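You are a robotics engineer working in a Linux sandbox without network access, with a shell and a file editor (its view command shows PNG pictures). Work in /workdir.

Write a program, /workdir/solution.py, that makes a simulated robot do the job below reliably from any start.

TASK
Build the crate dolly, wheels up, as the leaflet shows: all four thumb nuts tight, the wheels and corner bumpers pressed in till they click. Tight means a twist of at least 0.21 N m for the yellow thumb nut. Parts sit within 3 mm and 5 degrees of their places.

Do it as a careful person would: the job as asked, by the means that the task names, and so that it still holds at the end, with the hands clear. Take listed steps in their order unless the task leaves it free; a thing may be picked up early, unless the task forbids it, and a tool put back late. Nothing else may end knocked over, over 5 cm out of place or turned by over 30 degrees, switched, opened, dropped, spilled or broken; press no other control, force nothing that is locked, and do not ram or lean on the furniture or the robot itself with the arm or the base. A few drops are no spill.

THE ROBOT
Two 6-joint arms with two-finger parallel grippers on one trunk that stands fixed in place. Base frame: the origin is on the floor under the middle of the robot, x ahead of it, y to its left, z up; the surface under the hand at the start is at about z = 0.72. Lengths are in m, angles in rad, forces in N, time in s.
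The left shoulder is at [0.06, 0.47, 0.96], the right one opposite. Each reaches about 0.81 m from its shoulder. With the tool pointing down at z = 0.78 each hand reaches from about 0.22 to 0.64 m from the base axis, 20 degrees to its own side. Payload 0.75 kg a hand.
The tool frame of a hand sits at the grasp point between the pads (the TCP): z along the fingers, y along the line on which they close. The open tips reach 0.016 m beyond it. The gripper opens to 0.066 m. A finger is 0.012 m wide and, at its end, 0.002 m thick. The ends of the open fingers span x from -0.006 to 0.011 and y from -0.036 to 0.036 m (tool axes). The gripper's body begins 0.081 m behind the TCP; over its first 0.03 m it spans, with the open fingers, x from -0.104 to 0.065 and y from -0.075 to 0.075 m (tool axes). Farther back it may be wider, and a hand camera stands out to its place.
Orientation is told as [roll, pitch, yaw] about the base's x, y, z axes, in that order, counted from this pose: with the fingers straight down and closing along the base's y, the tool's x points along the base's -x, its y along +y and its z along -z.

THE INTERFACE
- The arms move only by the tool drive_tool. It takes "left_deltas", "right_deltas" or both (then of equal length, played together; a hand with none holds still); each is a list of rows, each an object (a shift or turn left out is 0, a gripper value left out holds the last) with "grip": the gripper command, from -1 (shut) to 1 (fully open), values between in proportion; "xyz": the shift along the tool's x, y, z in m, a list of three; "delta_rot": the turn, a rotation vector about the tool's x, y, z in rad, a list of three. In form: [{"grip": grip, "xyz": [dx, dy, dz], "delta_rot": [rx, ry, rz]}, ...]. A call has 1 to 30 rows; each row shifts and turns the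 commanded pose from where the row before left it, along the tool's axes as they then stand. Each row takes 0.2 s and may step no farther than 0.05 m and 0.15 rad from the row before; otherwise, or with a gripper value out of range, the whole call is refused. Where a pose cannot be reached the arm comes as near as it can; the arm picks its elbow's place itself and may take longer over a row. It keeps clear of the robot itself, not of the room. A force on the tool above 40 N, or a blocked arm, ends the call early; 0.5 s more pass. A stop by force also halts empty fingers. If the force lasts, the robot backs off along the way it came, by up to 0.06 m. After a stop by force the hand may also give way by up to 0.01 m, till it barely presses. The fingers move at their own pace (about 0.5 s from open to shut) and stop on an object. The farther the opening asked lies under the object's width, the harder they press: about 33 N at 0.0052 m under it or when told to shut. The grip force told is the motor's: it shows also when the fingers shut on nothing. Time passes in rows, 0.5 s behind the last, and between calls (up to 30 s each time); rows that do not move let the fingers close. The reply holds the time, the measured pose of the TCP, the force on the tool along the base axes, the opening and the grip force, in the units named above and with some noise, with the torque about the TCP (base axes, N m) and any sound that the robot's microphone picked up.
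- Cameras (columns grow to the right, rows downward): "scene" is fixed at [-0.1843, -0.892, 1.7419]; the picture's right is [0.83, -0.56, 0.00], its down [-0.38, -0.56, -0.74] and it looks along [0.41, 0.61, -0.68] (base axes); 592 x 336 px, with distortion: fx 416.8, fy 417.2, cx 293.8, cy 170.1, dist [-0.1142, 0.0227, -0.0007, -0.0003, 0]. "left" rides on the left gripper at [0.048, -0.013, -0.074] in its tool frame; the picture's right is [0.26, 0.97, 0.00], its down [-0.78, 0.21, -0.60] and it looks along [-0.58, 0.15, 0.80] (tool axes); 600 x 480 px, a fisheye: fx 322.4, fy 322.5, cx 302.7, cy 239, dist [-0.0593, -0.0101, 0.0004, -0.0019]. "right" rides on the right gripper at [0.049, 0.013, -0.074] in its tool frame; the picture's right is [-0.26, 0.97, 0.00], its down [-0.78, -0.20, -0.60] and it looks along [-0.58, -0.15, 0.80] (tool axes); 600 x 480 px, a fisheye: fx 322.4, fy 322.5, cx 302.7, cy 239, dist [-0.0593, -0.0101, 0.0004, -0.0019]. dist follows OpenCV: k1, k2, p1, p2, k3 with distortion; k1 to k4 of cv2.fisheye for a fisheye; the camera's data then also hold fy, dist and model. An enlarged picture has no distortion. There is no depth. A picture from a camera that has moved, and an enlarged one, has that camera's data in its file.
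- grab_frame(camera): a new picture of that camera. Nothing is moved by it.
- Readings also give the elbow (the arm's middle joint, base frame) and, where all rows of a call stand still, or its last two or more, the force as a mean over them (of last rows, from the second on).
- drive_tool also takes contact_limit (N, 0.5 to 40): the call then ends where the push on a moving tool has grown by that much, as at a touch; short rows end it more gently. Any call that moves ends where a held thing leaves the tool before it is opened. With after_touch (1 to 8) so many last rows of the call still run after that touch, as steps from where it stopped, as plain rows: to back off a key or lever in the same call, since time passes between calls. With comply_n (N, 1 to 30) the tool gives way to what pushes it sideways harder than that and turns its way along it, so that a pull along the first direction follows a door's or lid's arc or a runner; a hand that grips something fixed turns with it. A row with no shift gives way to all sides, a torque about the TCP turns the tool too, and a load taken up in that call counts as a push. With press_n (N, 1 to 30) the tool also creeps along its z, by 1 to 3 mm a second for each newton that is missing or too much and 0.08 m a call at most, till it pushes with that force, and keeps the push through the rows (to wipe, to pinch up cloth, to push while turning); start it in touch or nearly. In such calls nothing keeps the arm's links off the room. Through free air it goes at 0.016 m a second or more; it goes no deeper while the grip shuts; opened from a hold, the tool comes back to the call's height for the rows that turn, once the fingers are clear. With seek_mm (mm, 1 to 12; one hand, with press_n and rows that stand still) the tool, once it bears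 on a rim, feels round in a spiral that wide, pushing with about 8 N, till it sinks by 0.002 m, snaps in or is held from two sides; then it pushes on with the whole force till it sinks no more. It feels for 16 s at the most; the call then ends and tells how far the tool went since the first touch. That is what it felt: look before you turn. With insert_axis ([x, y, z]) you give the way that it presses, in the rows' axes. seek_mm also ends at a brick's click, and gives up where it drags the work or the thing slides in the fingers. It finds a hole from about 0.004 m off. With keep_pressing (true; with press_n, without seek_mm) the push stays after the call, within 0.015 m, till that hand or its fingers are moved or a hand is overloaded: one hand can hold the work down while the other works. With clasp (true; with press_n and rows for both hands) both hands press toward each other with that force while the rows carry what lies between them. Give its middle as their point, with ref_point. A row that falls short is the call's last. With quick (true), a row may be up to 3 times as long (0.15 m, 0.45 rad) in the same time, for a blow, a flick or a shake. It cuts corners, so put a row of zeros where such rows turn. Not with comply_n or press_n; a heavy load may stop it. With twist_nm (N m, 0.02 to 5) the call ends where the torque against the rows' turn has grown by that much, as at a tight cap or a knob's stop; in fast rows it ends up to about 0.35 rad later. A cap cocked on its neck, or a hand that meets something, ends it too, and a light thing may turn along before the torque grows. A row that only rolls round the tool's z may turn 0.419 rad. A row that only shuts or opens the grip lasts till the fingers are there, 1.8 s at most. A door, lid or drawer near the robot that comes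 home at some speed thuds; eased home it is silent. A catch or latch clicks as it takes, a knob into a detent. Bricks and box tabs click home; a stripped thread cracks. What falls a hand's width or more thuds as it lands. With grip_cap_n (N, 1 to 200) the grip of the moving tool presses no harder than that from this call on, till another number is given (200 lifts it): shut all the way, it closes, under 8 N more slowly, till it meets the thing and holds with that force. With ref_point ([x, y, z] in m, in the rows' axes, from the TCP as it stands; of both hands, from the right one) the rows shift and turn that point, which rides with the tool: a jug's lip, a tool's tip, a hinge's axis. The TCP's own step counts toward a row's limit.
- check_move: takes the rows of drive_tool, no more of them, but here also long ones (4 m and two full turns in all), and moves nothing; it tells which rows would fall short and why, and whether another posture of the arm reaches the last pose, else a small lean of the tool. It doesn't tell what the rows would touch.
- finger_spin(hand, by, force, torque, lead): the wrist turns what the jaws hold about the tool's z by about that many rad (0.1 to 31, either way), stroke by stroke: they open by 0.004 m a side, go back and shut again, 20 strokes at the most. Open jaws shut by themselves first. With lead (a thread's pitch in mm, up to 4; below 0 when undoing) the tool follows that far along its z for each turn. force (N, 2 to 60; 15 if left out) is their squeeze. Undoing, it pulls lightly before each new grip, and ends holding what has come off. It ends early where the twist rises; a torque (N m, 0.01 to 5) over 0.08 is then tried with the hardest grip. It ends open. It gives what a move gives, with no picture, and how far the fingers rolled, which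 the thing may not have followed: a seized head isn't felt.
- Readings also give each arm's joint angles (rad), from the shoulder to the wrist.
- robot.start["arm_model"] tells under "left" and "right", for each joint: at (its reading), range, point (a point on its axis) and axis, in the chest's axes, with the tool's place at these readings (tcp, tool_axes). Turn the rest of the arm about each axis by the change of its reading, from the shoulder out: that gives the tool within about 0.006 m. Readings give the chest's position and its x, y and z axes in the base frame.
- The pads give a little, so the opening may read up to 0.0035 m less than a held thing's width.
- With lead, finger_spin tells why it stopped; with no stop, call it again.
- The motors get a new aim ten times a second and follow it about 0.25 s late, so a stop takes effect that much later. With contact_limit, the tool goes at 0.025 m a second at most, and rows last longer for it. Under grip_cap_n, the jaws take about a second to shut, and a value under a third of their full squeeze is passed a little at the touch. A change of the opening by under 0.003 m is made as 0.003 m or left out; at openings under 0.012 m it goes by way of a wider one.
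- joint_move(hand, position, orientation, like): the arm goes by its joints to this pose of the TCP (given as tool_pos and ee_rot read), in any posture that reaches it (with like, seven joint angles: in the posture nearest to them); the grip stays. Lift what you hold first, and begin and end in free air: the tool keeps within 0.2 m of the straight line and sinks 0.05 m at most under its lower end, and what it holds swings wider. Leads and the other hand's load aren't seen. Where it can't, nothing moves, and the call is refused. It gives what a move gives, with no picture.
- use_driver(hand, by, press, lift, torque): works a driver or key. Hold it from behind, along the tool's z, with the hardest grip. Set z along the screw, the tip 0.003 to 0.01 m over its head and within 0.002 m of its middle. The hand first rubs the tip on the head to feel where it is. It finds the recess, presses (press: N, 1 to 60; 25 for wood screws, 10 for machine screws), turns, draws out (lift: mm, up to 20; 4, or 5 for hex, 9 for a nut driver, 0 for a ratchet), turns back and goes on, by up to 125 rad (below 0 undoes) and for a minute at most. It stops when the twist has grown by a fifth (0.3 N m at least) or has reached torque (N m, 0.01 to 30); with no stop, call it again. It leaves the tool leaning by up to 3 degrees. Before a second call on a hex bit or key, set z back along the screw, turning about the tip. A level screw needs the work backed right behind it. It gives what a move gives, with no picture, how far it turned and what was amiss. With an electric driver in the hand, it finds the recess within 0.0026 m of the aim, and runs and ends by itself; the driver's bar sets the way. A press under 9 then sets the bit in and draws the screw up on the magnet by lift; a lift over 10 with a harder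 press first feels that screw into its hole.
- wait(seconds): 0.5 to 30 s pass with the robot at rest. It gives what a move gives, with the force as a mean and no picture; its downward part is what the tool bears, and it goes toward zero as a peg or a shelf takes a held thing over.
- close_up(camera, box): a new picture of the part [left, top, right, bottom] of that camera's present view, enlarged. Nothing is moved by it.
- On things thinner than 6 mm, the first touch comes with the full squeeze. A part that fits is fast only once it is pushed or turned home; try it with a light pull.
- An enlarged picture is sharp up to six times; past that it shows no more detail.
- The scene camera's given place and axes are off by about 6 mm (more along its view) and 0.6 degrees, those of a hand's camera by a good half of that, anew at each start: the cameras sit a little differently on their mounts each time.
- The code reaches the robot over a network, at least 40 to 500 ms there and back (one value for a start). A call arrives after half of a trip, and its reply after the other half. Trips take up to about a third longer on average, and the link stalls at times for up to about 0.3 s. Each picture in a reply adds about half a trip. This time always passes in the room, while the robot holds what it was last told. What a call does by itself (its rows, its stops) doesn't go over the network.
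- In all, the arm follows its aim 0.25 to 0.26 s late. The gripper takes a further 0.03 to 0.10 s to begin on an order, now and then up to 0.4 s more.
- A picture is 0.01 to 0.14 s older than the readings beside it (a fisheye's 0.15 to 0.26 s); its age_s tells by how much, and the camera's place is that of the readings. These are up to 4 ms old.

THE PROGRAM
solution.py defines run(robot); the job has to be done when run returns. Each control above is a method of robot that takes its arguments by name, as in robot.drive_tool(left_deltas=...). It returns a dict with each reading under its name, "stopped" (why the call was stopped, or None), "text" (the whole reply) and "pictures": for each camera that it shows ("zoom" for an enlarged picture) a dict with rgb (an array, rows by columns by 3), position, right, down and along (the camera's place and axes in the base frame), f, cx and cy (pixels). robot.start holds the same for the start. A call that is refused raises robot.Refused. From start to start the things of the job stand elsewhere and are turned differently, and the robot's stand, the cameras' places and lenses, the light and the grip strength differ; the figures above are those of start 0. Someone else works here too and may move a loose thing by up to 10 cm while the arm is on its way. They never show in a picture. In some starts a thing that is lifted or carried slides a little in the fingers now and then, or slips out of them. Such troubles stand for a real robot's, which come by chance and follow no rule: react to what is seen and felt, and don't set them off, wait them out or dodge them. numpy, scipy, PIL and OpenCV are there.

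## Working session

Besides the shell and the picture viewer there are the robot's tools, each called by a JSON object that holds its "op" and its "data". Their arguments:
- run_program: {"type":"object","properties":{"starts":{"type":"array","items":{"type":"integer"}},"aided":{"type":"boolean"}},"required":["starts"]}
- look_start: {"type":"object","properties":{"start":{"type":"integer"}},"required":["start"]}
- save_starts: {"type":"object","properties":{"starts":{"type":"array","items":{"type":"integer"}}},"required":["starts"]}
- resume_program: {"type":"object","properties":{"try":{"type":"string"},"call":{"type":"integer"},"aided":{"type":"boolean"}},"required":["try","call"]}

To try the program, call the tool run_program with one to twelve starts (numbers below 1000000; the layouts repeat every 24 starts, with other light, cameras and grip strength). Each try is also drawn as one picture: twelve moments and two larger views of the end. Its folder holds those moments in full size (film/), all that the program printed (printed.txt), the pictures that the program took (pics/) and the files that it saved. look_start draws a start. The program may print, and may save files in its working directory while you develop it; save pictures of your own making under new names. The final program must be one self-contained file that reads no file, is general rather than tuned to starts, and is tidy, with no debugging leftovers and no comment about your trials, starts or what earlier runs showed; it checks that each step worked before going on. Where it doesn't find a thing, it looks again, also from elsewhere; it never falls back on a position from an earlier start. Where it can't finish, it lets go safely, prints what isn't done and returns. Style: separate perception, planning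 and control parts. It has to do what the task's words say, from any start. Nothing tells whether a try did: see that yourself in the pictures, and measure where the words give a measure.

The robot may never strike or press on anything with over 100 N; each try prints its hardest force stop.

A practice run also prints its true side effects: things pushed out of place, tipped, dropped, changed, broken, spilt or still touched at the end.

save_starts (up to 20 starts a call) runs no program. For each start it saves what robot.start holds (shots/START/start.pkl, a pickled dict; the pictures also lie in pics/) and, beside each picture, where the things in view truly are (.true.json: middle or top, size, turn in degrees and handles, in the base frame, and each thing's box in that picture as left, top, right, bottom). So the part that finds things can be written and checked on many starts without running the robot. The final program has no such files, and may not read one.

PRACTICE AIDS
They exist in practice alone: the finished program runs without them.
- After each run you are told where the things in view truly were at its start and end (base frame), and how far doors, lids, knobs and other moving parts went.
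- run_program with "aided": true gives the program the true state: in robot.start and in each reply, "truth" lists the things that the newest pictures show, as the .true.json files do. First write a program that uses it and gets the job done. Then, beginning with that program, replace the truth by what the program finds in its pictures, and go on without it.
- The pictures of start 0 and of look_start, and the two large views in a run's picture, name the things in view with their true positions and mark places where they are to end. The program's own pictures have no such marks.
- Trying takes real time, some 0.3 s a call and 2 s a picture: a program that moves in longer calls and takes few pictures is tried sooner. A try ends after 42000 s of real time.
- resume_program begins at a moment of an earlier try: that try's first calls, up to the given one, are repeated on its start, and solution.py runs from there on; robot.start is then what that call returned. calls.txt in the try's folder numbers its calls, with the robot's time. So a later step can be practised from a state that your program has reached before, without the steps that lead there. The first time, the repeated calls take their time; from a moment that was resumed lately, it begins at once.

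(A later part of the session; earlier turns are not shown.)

View /workdir/tmp/a1.png

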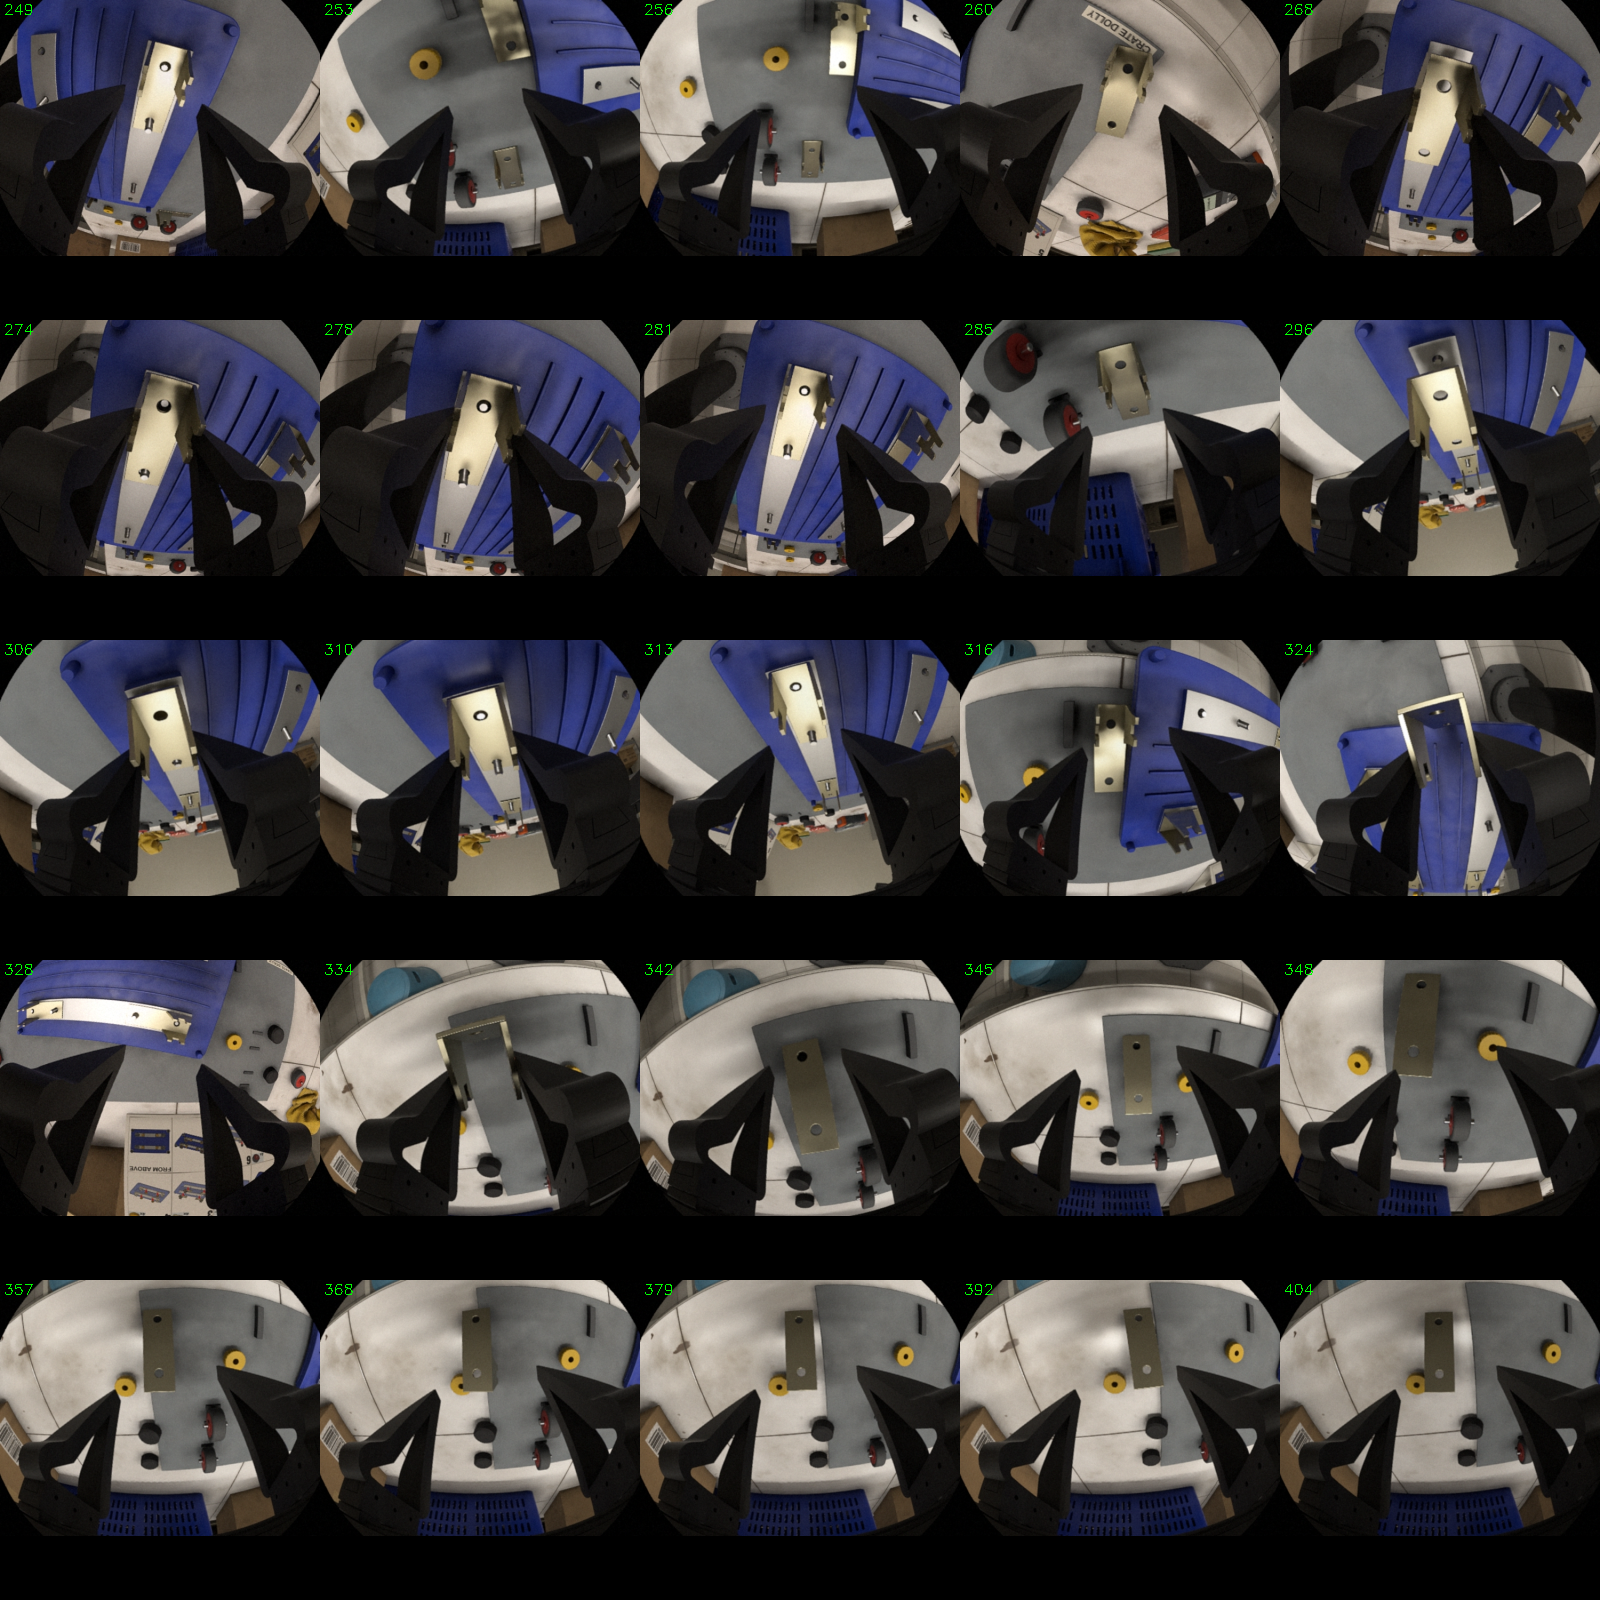

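View /workdir/tmp/a.png

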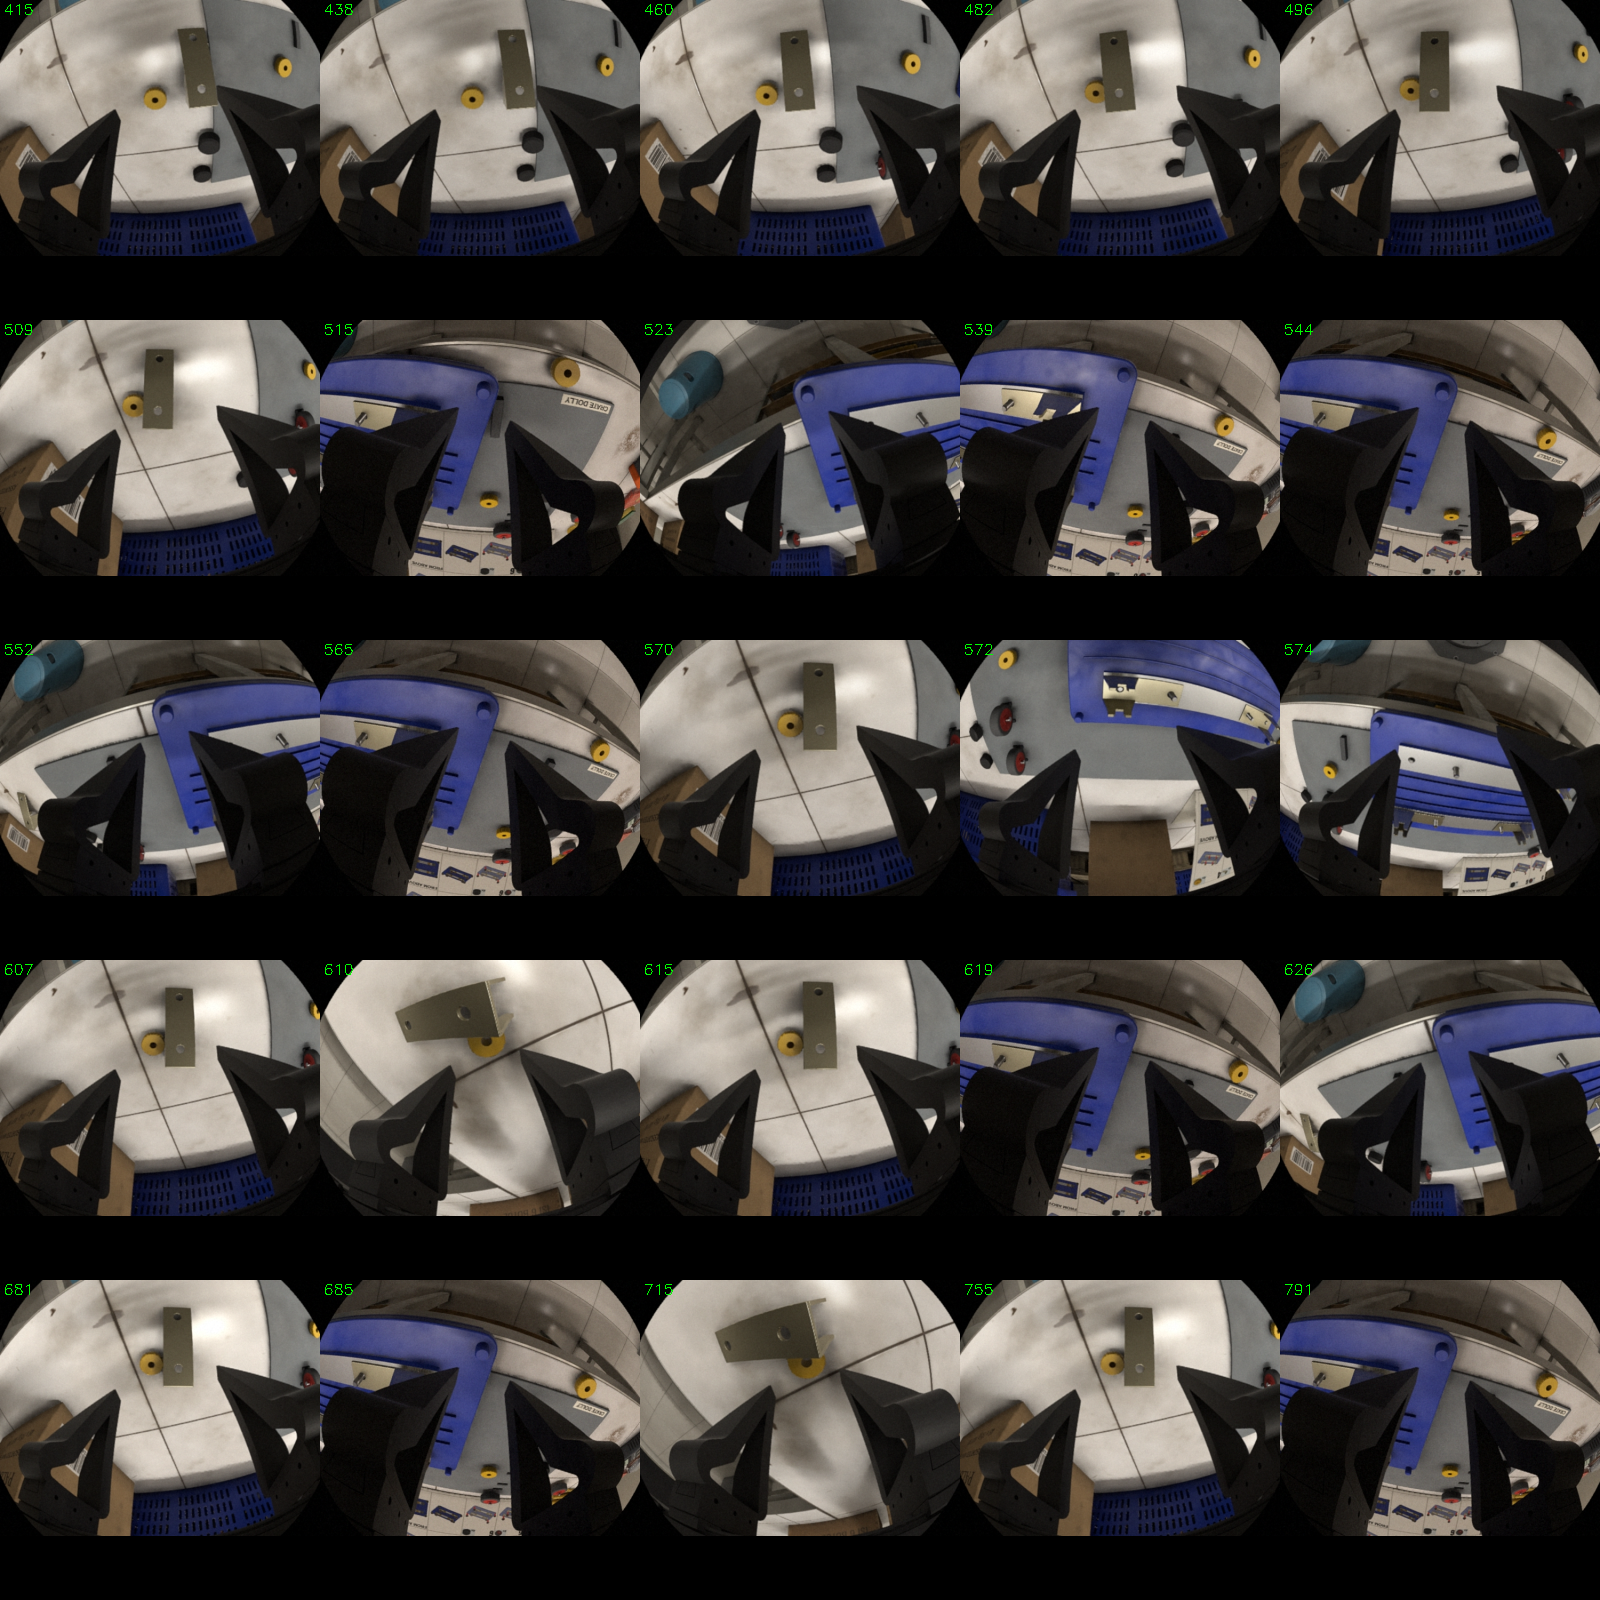

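```bash
cd /workdir; cat src/p9_work.py | grep -v "#D$" | sed -n 1,330p
```

```text
from p6_sight import *
from p8_plan import *
from contextlib import contextmanager, suppress
# ======================================================================
# Control: the skills
# ======================================================================

class Mover:
    """Takes the hands through free air, one at a time while the other waits at its side."""

    def __init__(self, rig, world):
        self.rig, self.world = rig, world

    def parking(self, hand):
        return tool_pose(0, 0, (0.3, math.copysign(0.5, hand.chain.shoulder[1]), 0.94))

    def park(self, hand):
        if not hand.parked:
            self.go(hand, self.parking(hand))
            hand.parked = True

    def go(self, hand, goal):
        relief, hand.parked = Relief(self.world), False
        tools = route(hand, hand.tool, goal, relief)
        if not tools:
            legs = route(hand, hand.tool, self.parking(hand), relief), route(hand, self.parking(hand), goal, relief)
            if not all(legs):
                raise Trouble("there is no free way for the hand")
            tools = legs[0] + legs[1]
        hand.trim *= 0.5
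        hand.follow(tools, still=2)
        if np.linalg.norm(hand.miss(goal)[:3]) > 14 * MM:
            hand.restart()

    def travel(self, hand, goal):
        self.park(hand.other)
        self.go(hand, goal)

    def overlook(self, hand, goal):
        """Travel to a pose to look from, or to one over it if there is no room."""
        lack = 14 * MM - Relief(self.world).gaps(goal, hand_points(hand), Relief.WIDE)
        self.travel(hand, within_reach(hand.chain, shifted(goal, max(lack, 0) * EZ)))

    def hover(self, hand, goal):
        """Travel to a pose from which the hand is to go down."""
        goal = within_reach(hand.chain, goal)
        self.travel(hand, goal)
        hand.settle(goal, within=3.5 * MM, turn_within=0.04, tries=3)

    def rise(self, hand, height):
        hand.move(within_reach(hand.chain, shifted(hand.tool, height * EZ)), step=0.008, free=False)


class Skill:
    def __init__(self, rig, world, sight, mover):
        self.rig, self.world, self.sight, self.mover = rig, world, sight, mover

    def touched_deck(self, hard=False):
        """The deck lies loose: it may have slid a little, or rocked on the blocks."""
        self.rig.belief.loosen("deck", spreads(2, 0.4, 0.008, 0.012) if hard else spreads(0.7, 0.1, 0.002, 0.004))

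    def verify(self, hand, seat, rise):
        """The pose on the deck of the seat's part, which must show there at about this height."""
        try:
            view = self.sight.look_at_deck(hand)
            frame, support = self.sight.refit(view, seat.part, spreads(1, 2, 0.015, 0.015),
                                              self.world.deck @ shifted(seat.local, rise * EZ))
            local = inverse(self.world.deck) @ frame
            if support < Sight.GONE or not seat.holds(local):
                raise Trouble(f"the {seat} is not on its seat")
        except Trouble:
            self.world.lose(seat.part)
            raise
        return local

    def reach_peg(self, hand, pitch):
        """Bring the open jaws round the near peg on the hand's side."""
        def goal(rise):
            return self.world.deck @ shifted(peg_hold(hand, pitch), rise * EZ)

        hand.grip(PEG_OPENING)
        self.mover.go(hand, within_reach(hand.chain, goal(HOVER)))
        self.sight.look_at_deck(hand)
        hand.move(goal(16 * MM), step=0.008)
        self.sight.look_at_deck(hand)
        hand.settle(goal(14 * MM), within=1.2 * MM, tries=3)
        hand.move(goal(0), step=0.004)
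        hand.settle(goal(0), within=1 * MM, tries=2)

    def holds_peg(self, hand):
        return abs(hand.width - PEG_WIDTH) < 3 * MM


class Carrying(Skill):
    """Picks a part up and puts it on a seat or down at a spot."""

    ENTRIES = {"brace": STUD_HEIGHT, "fork": STUD_HEIGHT - BRACE_THICKNESS, "wheel": 34 * MM, "bumper": PEG_HEIGHT,
               "nut": STUD_HEIGHT - BRACE_THICKNESS - PLATE_THICKNESS}
    TRIES = {"brace": (12, 0.7), "fork": (8, 0.6), "nut": (12, 0.4), "wheel": (4, 0.7), "bumper": (4, 0.7)}
    TAIL_HOLE = np.array([0, STUD - PIN, 0])
    BRACE_FALL, LAG = 4.5 * MM, 3.5 * MM

    def run(self, step):
        self.pick(step.hand, step.part, step.grip, step.turn)
        if step.seat:
            self.insert(step.hand, step.seat)
        else:
            self.put_down(step.hand, step.spot)

    def softness(self, part):
        """The squeeze under which a part keeps its shape, and how far it gives under the full one."""
        return (13, 4 * MM) if part.kind == "bumper" else (FULL_SQUEEZE, 0.0)

    def pick(self, hand, part, grip, turn):
        def goal(rise=0.0):
            return shifted(self.world.frame(part) @ PICK_TURNS[part.kind][turn] @ grip.tool, rise * EZ)

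        def find(within):
            if not self.sight.locate(self.sight.look(hand), part, within):
                self.world.miss(part)
                raise Trouble(f"the {part.kind} is no longer there")
            if pose_costs(hand, part.kind, goal()[None], grip.fingers, relief, slack=4 * MM)[0] == np.inf:
                raise Trouble(f"the {part.kind} lies otherwise than it seemed")

        relief, skewed = Relief(self.world, [part]), turn >= len(SYMMETRIES[part.kind])
        hand.grip(grip.opening + 8 * MM * (skewed and part.kind == "fork"))
        self.mover.hover(hand, goal(HOVER))
        find(4)
        hand.move(goal(16 * MM), step=0.01)
        find(1.5)
        hand.settle(goal(12 * MM), within=1.2 * MM, weights=(1, 1, 0.4), tries=3)
        hand.move(goal(), step=0.004)
        hand.settle(goal(), within=1 * MM, tries=2)
        squeeze, give = self.softness(part)
        hand.grip(0, squeeze)
        if not -4 * MM - give < hand.width - grip.width < (6 if skewed else 1.5) * MM:
            part.score, part.tumbled = 0.8 * part.score, True
            if hand.width < 1 * MM or part.score < 0.5 * LOOKS[part.kind].shown:
                self.world.miss(part)
            self.let_go(hand, grip.opening)
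            raise Trouble(f"the fingers did not close on the {part.kind}")
        self.world.put(part, (hand.tool if skewed else goal()) @ inverse(grip.tool), hand.side)
        part.local[:3, 3] -= EY * carry(part.local, MIDDLES[part.kind] * (0, 0, 1))[1]
        hand.load, hand.held_width, part.width = part, min(hand.width, grip.width - give), grip.width
        self.mover.rise(hand, 30 * MM)

    def let_go(self, hand, opening):
        """Open the jaws, no further than there is room for them, and rise."""
        height = 52 * MM if hand.load and hand.load.kind == "wheel" else 35 * MM
        hand.release(opening)
        hand.load = None
        if hand.width < opening - 4 * MM:
            hand.release(hand.width + 0.3 * MM)
        self.mover.rise(hand, height)

    def turned_for(self, hand, place):
        """Of the poses of the load that look the same at this seat or spot, that which suits the hand best."""
        part = hand.load
        costs = place_costs(hand, part.kind, self.world, place, Relief(self.world),
                            [Grip(inverse(part.local), part.width)], slack=4 * MM)[0]
        if costs.min() == np.inf:
            raise Trouble(f"the {part.kind} cannot be put there as it is held")
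        return place.local @ SYMMETRIES[part.kind][costs.argmin()]

    def check_hold(self, hand, goal, within):
        """Look at the load and the deck, and make sure that the load can go on as it is now held."""
        part, held = hand.load, hand.load.local
        view = self.sight.look_at_deck(hand)
        hand.check_load()
        if not self.sight.locate_load(view, within):
            raise Trouble(f"the {part.kind} does not show in the hand")
        if np.linalg.norm(twist_between(held, part.local)[3:]) > 0.15:
            self.mover.rise(hand, 18 * MM)
        fingers = finger_points(hand.width)
        if pose_costs(hand, part.kind, goal(0)[None], fingers, Relief(self.world), slack=5 * MM)[0] == np.inf:
            raise Trouble(f"the {part.kind} has slid too far in the hand")

    def approach(self, hand, place):
        """Bring the load over a seat or a spot; gives the tool's pose for any height over that."""
        local = self.turned_for(hand, place)

        def goal(rise):
            return self.world.carrier_frame(place.carrier) @ shifted(local, rise * EZ) @ inverse(hand.load.local)

        self.mover.hover(hand, goal(HOVER))
        return goal

    def insert(self, hand, seat):
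        """Try round the seat in a growing spiral, and against the drift that the misses show.

        A fork is aimed a little short, as a tail that catches swings up between the pads and slides outwards.
        """
        def aimed(rise):
            return shifted(goal(rise), self.world.deck[:3, :3] @ (offset - drift))

        part, self.rig.clicked = hand.load, False
        entry, rest = self.ENTRIES[seat.kind], UNFASTENED[seat.kind] * (seat.kind == "nut")
        tries, spacing = self.TRIES[seat.kind]
        drift = -0.4 * MM * seat.local[:3, 1] * (seat.kind == "fork")
        goal = self.approach(hand, seat)
        self.check_hold(hand, goal, 3)
        for attempt in range(tries):
            if seat.kind == "brace" and attempt % 4 == 3:
                self.look_past_brace(hand, goal, seat)
            offset = spacing * MM * math.sqrt(attempt) * about_z(2.4 * attempt)[:, 0]
            hand.move(aimed(entry + 5 * MM), step=0.006, free=not attempt)
            self.check_hold(hand, goal, 1.5 if attempt else 0.8)
            if not self.line_up(hand, aimed, seat):
                continue
            if self.enter(hand, aimed, seat, rest):
                break
            drift = np.clip(drift + 0.4 * (self.landing(part, seat) - offset) * (1, 1, 0), -1.5 * MM, 1.5 * MM)
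        else:
            raise Trouble(f"the {seat} does not go on")
        self.world.seat(part, seat, rest)
        self.let_go(hand, part.width + 13 * MM)
        seat.done |= seat.kind in PRESS_OPENINGS and self.rig.heard_click()
        self.touched_deck(hard=seat.kind in PRESS_OPENINGS)
        self.verify(hand, seat, rest)

    def look_past_brace(self, hand, goal, seat):
        """A brace hides the studs that it is over, so it is taken aside for a look: inwards, if that is in reach."""
        over = shifted(goal(HOVER), 20 * MM * self.world.frame(hand.load)[:3, 1])
        inwards, nearer = (shifted(over, -x * self.world.deck[:3, 0]) for x in (seat.local[0, 3], ROW))
        self.mover.overlook(hand, inwards if hand.chain.stretch(inwards) < LONGEST - 25 * MM else nearer)
        self.sight.look_at_deck(hand)
        self.mover.hover(hand, goal(HOVER))

    def on_deck(self, part):
        return inverse(self.world.deck) @ self.world.frame(part)

    def landing(self, part, seat):
        """On the deck: how far the hole that goes on first is from its place."""
        hole = self.TAIL_HOLE * (seat.kind == "fork")
        return carry(self.on_deck(part), hole) - carry(seat.local, hole)

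    def line_up(self, hand, goal, seat):
        """Settle just over the seat; tells whether the load is near enough to go down."""
        tool = goal(self.ENTRIES[seat.kind] + 2.3 * MM)
        point = carry(hand.load.local, self.TAIL_HOLE * (seat.kind == "fork"))
        hand.settle(tool, within=0.6 * MM, turn_within=0.01, weights=(1, 1, 0.3), tries=6, point=point)
        return np.linalg.norm(hand.miss(tool, point)[:2]) < 2 * MM

    def is_down(self, part, seat):
        """Whether the load is at its rest, or will sink to it when let go."""
        falls = (0, self.BRACE_FALL * (seat.kind == "brace"))
        return (seat.kind in PRESS_OPENINGS and self.rig.clicked
                or any(seat.holds(shifted(self.on_deck(part), -fall * EZ), 1.8) for fall in falls))

    def enter(self, hand, goal, seat, rest):
        """Go down from just over the seat; tells whether the load got there."""
        height = self.ENTRIES[seat.kind]
        if seat.kind == "fork":
            if not self.hook_tail(hand, goal, seat):
                return False
            height -= 5 * MM
        self.lower(hand, goal, seat, height - 5.5 * MM, rest)
        try:
            self.check_hold(hand, goal, 1.5)
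        except Trouble:
            if not self.is_down(hand.load, seat):
                raise
        return self.is_down(hand.load, seat)

    def hook_tail(self, hand, goal, seat):
        """Sway the hole in a fork's tail down over its stud; tells whether it went on."""
        frame, entry = self.world.deck @ seat.local, self.ENTRIES["fork"]
        depths = np.arange(-1, 7.1, 0.5)
        sways = np.interp(depths, (2, 3, 4.5, 6, 7), (0, 1.3, -1.3, 1.3, 0)) * MM / (PIN - STUD)
        hand.follow([twisted(goal(entry - depth * MM), np.r_[0, 0, 0, sway * frame[:3, 2]], frame[:3, 3])
                     for depth, sway in zip(depths, sways)], free=False)
        self.touched_deck()
        self.check_hold(hand, goal, 1.6)
        landing = self.landing(hand.load, seat)
        return landing[2] < entry - 2.2 * MM and math.hypot(*landing[:2]) < 3 * MM

    def lower(self, hand, goal, seat, first, rest):
        """Go down in stages as far as the load follows; for a wheel or a bumper that does not, feel for the way in."""
        def lag(rise):
            return self.on_deck(hand.load)[2, 3] - seat.local[2, 3] - rise

        last = rest - 3 * MM
        for rise in np.linspace(first, last, math.ceil((first - last) / (8 * MM)) + 1):
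            if lag(rise) > 0:
                hand.move(goal(rise), step=0.002, free=False)
            if seat.kind in PRESS_OPENINGS and lag(max(rise, rest)) > self.LAG and not self.is_down(hand.load, seat):
                self.feel_for_hole(hand)
                if lag(max(rise, rest)) < self.LAG:
                    dragged = self.landing(hand.load, seat) * (1, 1, 0)
                    self.rig.belief.frames["deck"] = self.world.deck @ pose(0.7 * dragged)
                if self.is_down(hand.load, seat):
                    break
            if lag(max(rise, rest)) > self.LAG:
                break
        self.touched_deck()

    def feel_for_hole(self, hand):
        """For this even a soft load is held hard, or it would swing between the pads."""
        squeeze, give = self.softness(hand.load)
        if give:
            hand.grip(0)
        hand.seek(-self.world.deck[:3, 2])
        self.touched_deck(hard=True)
        if give:
            hand.grip(0, squeeze)

    def put_down(self, hand, spot):
        part = hand.load
        goal = self.approach(hand, spot)
        view = self.sight.look_at_deck(hand) if spot.carrier == "deck" else self.sight.look(hand)
        hand.check_load()
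        self.sight.locate_load(view, 3)
        if strain(hand.chain, goal(0), 5 * MM) == np.inf:
            raise Trouble(f"the {part.kind} has slid too far in the hand")
        hand.move(goal(10 * MM), step=0.008)
        hand.settle(goal(8 * MM), within=1.2 * MM, weights=(1, 1, 0.4), tries=3)
        hand.move(goal(-2 * MM), step=0.003, free=False)
        self.world.put(part, self.world.frame(part), spot.carrier)
        part.regrips += 1
        self.let_go(hand, part.width + 13 * MM)
        if not self.sight.locate(self.sight.look(hand), part, 3):
            self.world.lose(part)

    def abandon(self, hand):
        """Lower the load, turned as it is, at the lowest place nearby, and let go."""
        part, relief = hand.load, Relief(self.world)
        points = hand_points(hand)
        shifts = table_grid(0.02, (-0.1, -0.1), (0.11, 0.11)).reshape(-1, 3) * (1, 1, 0)
        tools = np.array([shifted(hand.tool, shift) for shift in shifts])
        tools[:, 2, 3] -= relief.gaps(tools, points, Relief.ROOMY)
```

```bash
cd /workdir; grep -n -i "fork" src/p1b_kit.py src/p7_room.py src/p4b_world.py src/p6_sight.py; cat mkres.sh; cat src/resumetail.py
```

```text
src/p1b_kit.py:84:def fork_shape():
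src/p1b_kit.py:187:          "fork": fork_shape(), "nut": nut_shape(), "wheel": wheel_shape(), "bumper": bumper_shape()}
src/p1b_kit.py:193:         "fork": millimetres([(0, y, 1.5) for y in range(-65, 11, 15)] + [(x, 0, 17) for x in (-15, 15)]),
src/p7_room.py:138:        "fork": [grip_from_above(yaw, pitch, (0, -3, 27), 20, 32.6, cost)
src/p7_room.py:175:SYMMETRIES = {"brace": spins(2), "fork": spins(1), "nut": spins(24), "bumper": spins(24),
src/p7_room.py:177:PICK_TURNS = dict(SYMMETRIES, fork=np.array([np.eye(4), *skews(millimetres((0, -3, 27)))]),
src/p4b_world.py:7:KINDS = ("brace", "fork", "nut", "wheel", "bumper")
src/p4b_world.py:8:UNFASTENED = {"brace": 0.0, "fork": 0.0, "nut": 7.5 * MM, "wheel": 1 * MM, "bumper": 4.5 * MM}
src/p4b_world.py:9:COUNTS = {"brace": 2, "fork": 4, "nut": 4, "wheel": 4, "bumper": 4}
src/p4b_world.py:47:        yaw = {"brace": wrapped(yaw, math.pi), "fork": yaw}.get(self.kind, 0)
src/p4b_world.py:61:        fork = Seat("fork", name, pose((sx * ROW, sy * PIN, BRACE_THICKNESS), about_z((1 - sy) * math.pi / 2)))
src/p4b_world.py:62:        seats += [fork,
src/p4b_world.py:64:                  Seat("wheel", name, fork.local @ pose((0, 0, AXLE_HEIGHT), Z_TO_X)),
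src/p4b_world.py:119:        part.seat, seat.part, seat.done = seat, part, seat.kind in ("brace", "fork")
src/p6_sight.py:72:    "fork": Looks("brass", 0.018, 0.012, 0.25, 0.38, 0.036, resting("fork", [0], 36),
src/p6_sight.py:73:                  fallen=resting("fork", [25, -25, 65, -65, 90, -90], 24)
src/p6_sight.py:74:                  + resting("fork", [-32, -15, 15, 147], 24, axis=EX)),
src/p6_sight.py:86:SWINGS = {"brace": 0.08 * np.arange(1, 5), "fork": 0.2 * np.arange(1, 5)}
src/p6_sight.py:505:                thorough = focus is not None and (kind != "fork" or distance(point[:2], focus[:2]) < self.FOCUS)
#!/bin/bash
cd /workdir; python3 build.py dev; cat src/resumetail.py >> solution.py; echo "MAT_AT, LOST_AT = $1" >> solution.py


# development: begin in the middle of a try, with the near brace on and the other one lost
def begin(self):
    self.sight.place_deck_and_mat(self.rig.robot.start["pictures"])
    b = self.rig.belief
    b.place("mat", pose(MAT_AT), spreads(5, 0.3, 0.0005, 0.005))
    w = self.world
    one, two = w.loose("brace")
    w.seat(one, w.seats[1])
    w.lose(two)
    for hand in self.rig.hands.values():
        hand.restart()
    self.scout.survey()
    w.last_seen["brace"] = carry(w.mat, np.array(LOST_AT))


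Job.begin = begin
_checkpoint, _run = checkpoint, run


def checkpoint(job):
    _checkpoint(job)
    if job.world.stages()[0][0].kind != "brace":
        raise SystemExit


class Resumed:
    def __init__(s, robot):
        s._r = robot
        s.start = dict(robot.wait(seconds=0.5))
        s.start["pictures"] = {c: robot.grab_frame(camera=c)["pictures"][c] for c in ("scene", "left", "right")}
        s.start["arm_model"] = {"left": {"point": [0, [0.06, 0.47, 0]]}, "right": {"point": [0, [0.06, -0.47, 0]]}}
        s.start.setdefault("chest position", [0, 0, 0.96])

    def __getattr__(s, name):
        return getattr(s._r, name)


def run(robot):
    _run(Resumed(robot))
```

```bash
cd /workdir; cat src/p9_work.py | grep -v "#D$" | sed -n 330,385p; sed -n 1,110p src/p1b_kit.py; sed -n 180,215p src/p1b_kit.py
```

```text
        tools[:, 2, 3] -= relief.gaps(tools, points, Relief.ROOMY)
        fitting = np.isfinite(strain(hand.chain, tools, 6 * MM)) & self.world.over_mat(tools[:, :3, 3], -0.03)
        tool = tools[np.argmin(tools[:, 2, 3] + 0.1 * np.linalg.norm(shifts, axis=1) + ~fitting)]
        with suppress(Trouble):
            self.mover.travel(hand, within_reach(hand.chain, shifted(tool, 25 * MM * EZ)))
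        with suppress(Trouble):
            hand.move(shifted(hand.tool, -relief.gaps(hand.tool, points, Relief.TIGHT) * EZ), step=0.005, free=False)
        self.world.lose(part)
        self.let_go(hand, part.width + 13 * MM)


class Nudging(Skill):
    """Pushes a part that cannot be gripped as it lies, with the shut fingers."""

    def run(self, step):
        hand, part = step.hand, step.part
        hand.grip(FULL_WIDTH)
        self.mover.hover(hand, shifted(self.world.frame(part) @ step.start, HOVER * EZ))
        if not self.sight.locate(self.sight.look(hand), part, 4):
            self.world.miss(part)
            raise Trouble(f"the {part.kind} is no longer there")
        try:
            self.push(hand, self.world.frame(part) @ step.start, self.world.frame(part) @ step.end)
        finally:
            self.world.lose(part)

    def push(self, hand, start, end):
        hand.grip(0)
        hand.move(shifted(start, 15 * MM * EZ), step=0.008)
        hand.settle(shifted(start, 12 * MM * EZ), within=1.5 * MM, tries=3)
        hand.move(start, step=0.004)
        hand.move(end, step=0.003, free=False)
        self.touched_deck(hard=True)
        self.mover.rise(hand, 50 * MM)


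class Screwing(Skill):
    """Runs a nut down with the wrist, stroke by stroke, till the wrist feels it grow tight."""

    PITCH, WIDTH, OPENING, UNSURE = 1.25 * MM, 28.5 * MM, 42 * MM, 2.2 * MM
    ROLL, LONG_STEP, SHORT_STEP = 2.7, 0.3, 0.08
    SEATED = 0.2
    TIGHT = {1: 0.48, 2: 0.41, 4: 0.36, 7: 0.31}
    steadied, roll = False, 0.0

    def run(self, step):
        hand, seat = step.hand, step.seat
        hand.grip(self.OPENING)
        self.mover.hover(hand, self.tool(hand, seat, -self.ROLL, HOVER))
        with self.steadying(hand.other, step.peg_pitch):
            self.run_home(hand, seat)

    @contextmanager
    def steadying(self, helper, pitch):
        """Meanwhile the other hand keeps the deck from turning, if it can get at a peg."""
        self.steadied = False
from p0_base import *
from p1_shape import *
from p2_kin import *
from functools import cache
# ======================================================================
# The kit and the hand: shapes and sizes
# ======================================================================

TABLE_TOP = 0.720
MAT_THICKNESS, DECK_THICKNESS, SLAB = 6 * MM, 16 * MM, 10 * MM
MAT_TOP = TABLE_TOP + MAT_THICKNESS
ROW, STUD, PIN = 66 * MM, 72 * MM, 135 * MM
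PEG_X, PEG_Y = 112 * MM, 187 * MM
DECK_HALF = np.array([125, 200]) * MM
STUD_HEIGHT, PEG_HEIGHT = 26 * MM, 12.8 * MM
BRACE_HALF, BRACE_HOLES = np.array([19.9, 155]) * MM, np.array([-PIN, -STUD, STUD, PIN])
BRACE_THICKNESS, PLATE_THICKNESS = 8 * MM, 3 * MM
WHEEL_RADIUS, AXLE_REACH, AXLE_HEIGHT = 25 * MM, 19 * MM, 33.5 * MM
NUT_HEIGHT, BUMPER_HEIGHT = 16 * MM, 21 * MM
TIP = 15.7 * MM
TIP_MIDDLE = 5 * MM
PADS = np.array([TIP_MIDDLE, 0, 9 * MM])
FULL_WIDTH = 66 * MM
TRUNK_FRONT, TRUNK_TOP = 0.177, 0.842
CORNERS = [(sx, sy) for sx in (1, -1) for sy in (1, -1)]
Z_TO_X = np.array([[0.0, 0, 1], [1, 0, 0], [0, 1, 0]])


def millimetres(values):
    return np.array(values, float) * MM


def deck_shape():
    """Origin in the middle of the face that carries the studs; y along the rows."""
    shape = Shape("blue", step=1.5 * MM)
    shape.loft([rounded_rectangle(*(DECK_HALF - inset), 16 * MM - inset, z)
                for inset, z in ((0, -SLAB), (0, -0.8 * MM), (0.8 * MM, 0))], ())
    on_corner = (np.abs(shape.edges[:, :2]) > DECK_HALF - 16 * MM).all(1)
    shape.edges = shape.edges[on_corner | (shape.edges[:, 2] > -0.99 * SLAB)]
    for half in DECK_HALF - 16 * MM * np.eye(2):
        lips = Shape("blue", step=1.5 * MM)
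        lips.box(np.r_[-half, -DECK_THICKNESS], np.r_[half, -SLAB])
        shape.edges = np.vstack([shape.edges, lips.edges[lips.edges[:, 2] < -1.01 * SLAB]])
        shape.solids += lips.solids
    shape.colour, shape.weight = None, 0.12
    for x in (-28, 0, 28):
        shape.box(millimetres((x - 0.6, -180, 0)), millimetres((x + 0.6, 180, 4)))
    shape.step, shape.weight = 0.7 * MM, 2.0
    for sx, sy in CORNERS:
        for x, y, radius, height, chamfer in ((ROW, STUD, 3.8 * MM, STUD_HEIGHT, 0.7 * MM),
                                              (ROW, PIN, 3.75 * MM, 12.4 * MM, 1.05 * MM),
                                              (PEG_X, PEG_Y, 5.7 * MM, PEG_HEIGHT, 1.2 * MM)):
            shape.lathe([(radius, 0), (radius, height - chamfer), (radius - chamfer, height)],
                        (2,), pose((sx * x, sy * y, 0)))
    return shape


def fixtures_shape():
    """The blocks for the braces and the chocks for the wheels, from the middle of the mat's top."""
    shape = Shape("dark", weight=0.5)
    for middle, half, height in FIXTURES:
        shape.box(np.r_[middle - half, 0], np.r_[middle + half, height])
    return shape


def mat_shape():
    shape = fixtures_shape()
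    shape.step, shape.weight = 2 * MM, 0.6
    shape.box(np.r_[-MAT_HALF, -MAT_THICKNESS], np.r_[MAT_HALF, 0])
    return shape


def brace_shape():
    """Origin in the middle of the underside; y along it."""
    shape = Shape()
    shape.box(np.r_[-BRACE_HALF, 0], np.r_[BRACE_HALF, BRACE_THICKNESS])
    shape.edges[:, 17] += 1.5 * (np.abs(shape.edges[:, 1]) > 154.9 * MM)
    shape.colour, shape.weight = "dark", 3.0
    for y in BRACE_HOLES:
        shape.mark(4.2 * MM, pose((0, y, BRACE_THICKNESS)))
    return shape


def fork_shape():
    """Origin under the hole between the cheeks; the tail points along -y."""
    shape = Shape()
    for y in (0, STUD - PIN):
        shape.mark(4.7 * MM, pose((0, y, PLATE_THICKNESS)))
    shape.colour = "brass"
    shape.box(millimetres((-16.3, -76.8, 0)), millimetres((16.3, 19.6, 3)))
    half = millimetres([(19.6, 3), (13.2, 30.5), (11.8, 42), (6.2, 42), (4.2, 39.5), (4.2, 30.5)])
    for x in millimetres((-16.3, 13.5)):
        shape.prism([*half, *(half[::-1] * (-1, 1))], 0, 2.8 * MM, pose((x, 0, 0), Z_TO_X), solid=False)
        for piece in (half[1:], half[1:] * (-1, 1), [*half[:2], *(half[:2] * (-1, 1))]):
            shape.solids.append(Solid([(x + t, y, z) for y, z in piece for t in (0, 2.8 * MM)]))
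    return shape


def nut_shape():
    """Origin in the middle of the underside."""
    shape = Shape("yellow")
    shape.lathe(millimetres([(14.7, 6), (14.7, 15.4), (14.2, 16)]), (0,))
    shape.colour = None
    shape.mark(4.4 * MM, pose((0, 0, NUT_HEIGHT)))
    shape.mark(4.4 * MM, pose(axes=DOWN))
    shape.weight = 0.5
    shape.lathe(millimetres([(8, 0), (8, 6)]), (0,))
    return shape


BLOCK_YS = millimetres((-270, -70, 70, 270))
BRACE_HOMES = [pose((BLOCK_X, side * 172 * MM, BLOCK_HEIGHT)) for side in (1, -1)]
CHOCKS = millimetres([(x, y) for x in (15, 105) for y in (-328, 328)])
FIXTURES = ([(np.array([BLOCK_X, y]), BLOCK_HALF, BLOCK_HEIGHT) for y in BLOCK_YS]
            + [(middle + (x, 0), millimetres((2.9, 11.8)), 4 * MM)
               for middle in CHOCKS for x in millimetres((-16.5, 16.5))])
SHAPES = {"deck": deck_shape(), "mat": mat_shape(), "fixtures": fixtures_shape(), "brace": brace_shape(),
          "fork": fork_shape(), "nut": nut_shape(), "wheel": wheel_shape(), "bumper": bumper_shape()}
MIDDLES = {kind: (shape.edges[:, :3].min(0) + shape.edges[:, :3].max(0)) / 2 for kind, shape in SHAPES.items()}
BROAD_FACES = {"brace": millimetres([(x, y, 0) for x in (-7, 7) for y in range(-150, 151, 10)])}
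PART_POINTS = {kind: np.vstack([sparse(shape.edges[:, :3], 5 * MM), *BROAD_FACES.get(kind, ())])
               for kind, shape in SHAPES.items()}
CORES = {"brace": millimetres([(0, y, 4) for y in range(-140, 141, 20)]),
         "fork": millimetres([(0, y, 1.5) for y in range(-65, 11, 15)] + [(x, 0, 17) for x in (-15, 15)]),
         "nut": millimetres([(0, 0, 11), *circle(9, 11, 6)]),
         "wheel": millimetres([(0, 0, 0), *circle(17, 0, 8)]),
         "bumper": millimetres([(0, 0, 10), *circle(11, 10, 6)])}
TRUNK = Body(trunk_shape(), np.eye(4), 9 * MM)
FINGERS = {side: finger_shape(side) for side in (1, -1)}


def finger_bodies(tool, width, margin):
    return [Body(FINGERS[side], tool @ pose((0, side * width / 2, 0)), margin) for side in (1, -1)]
```

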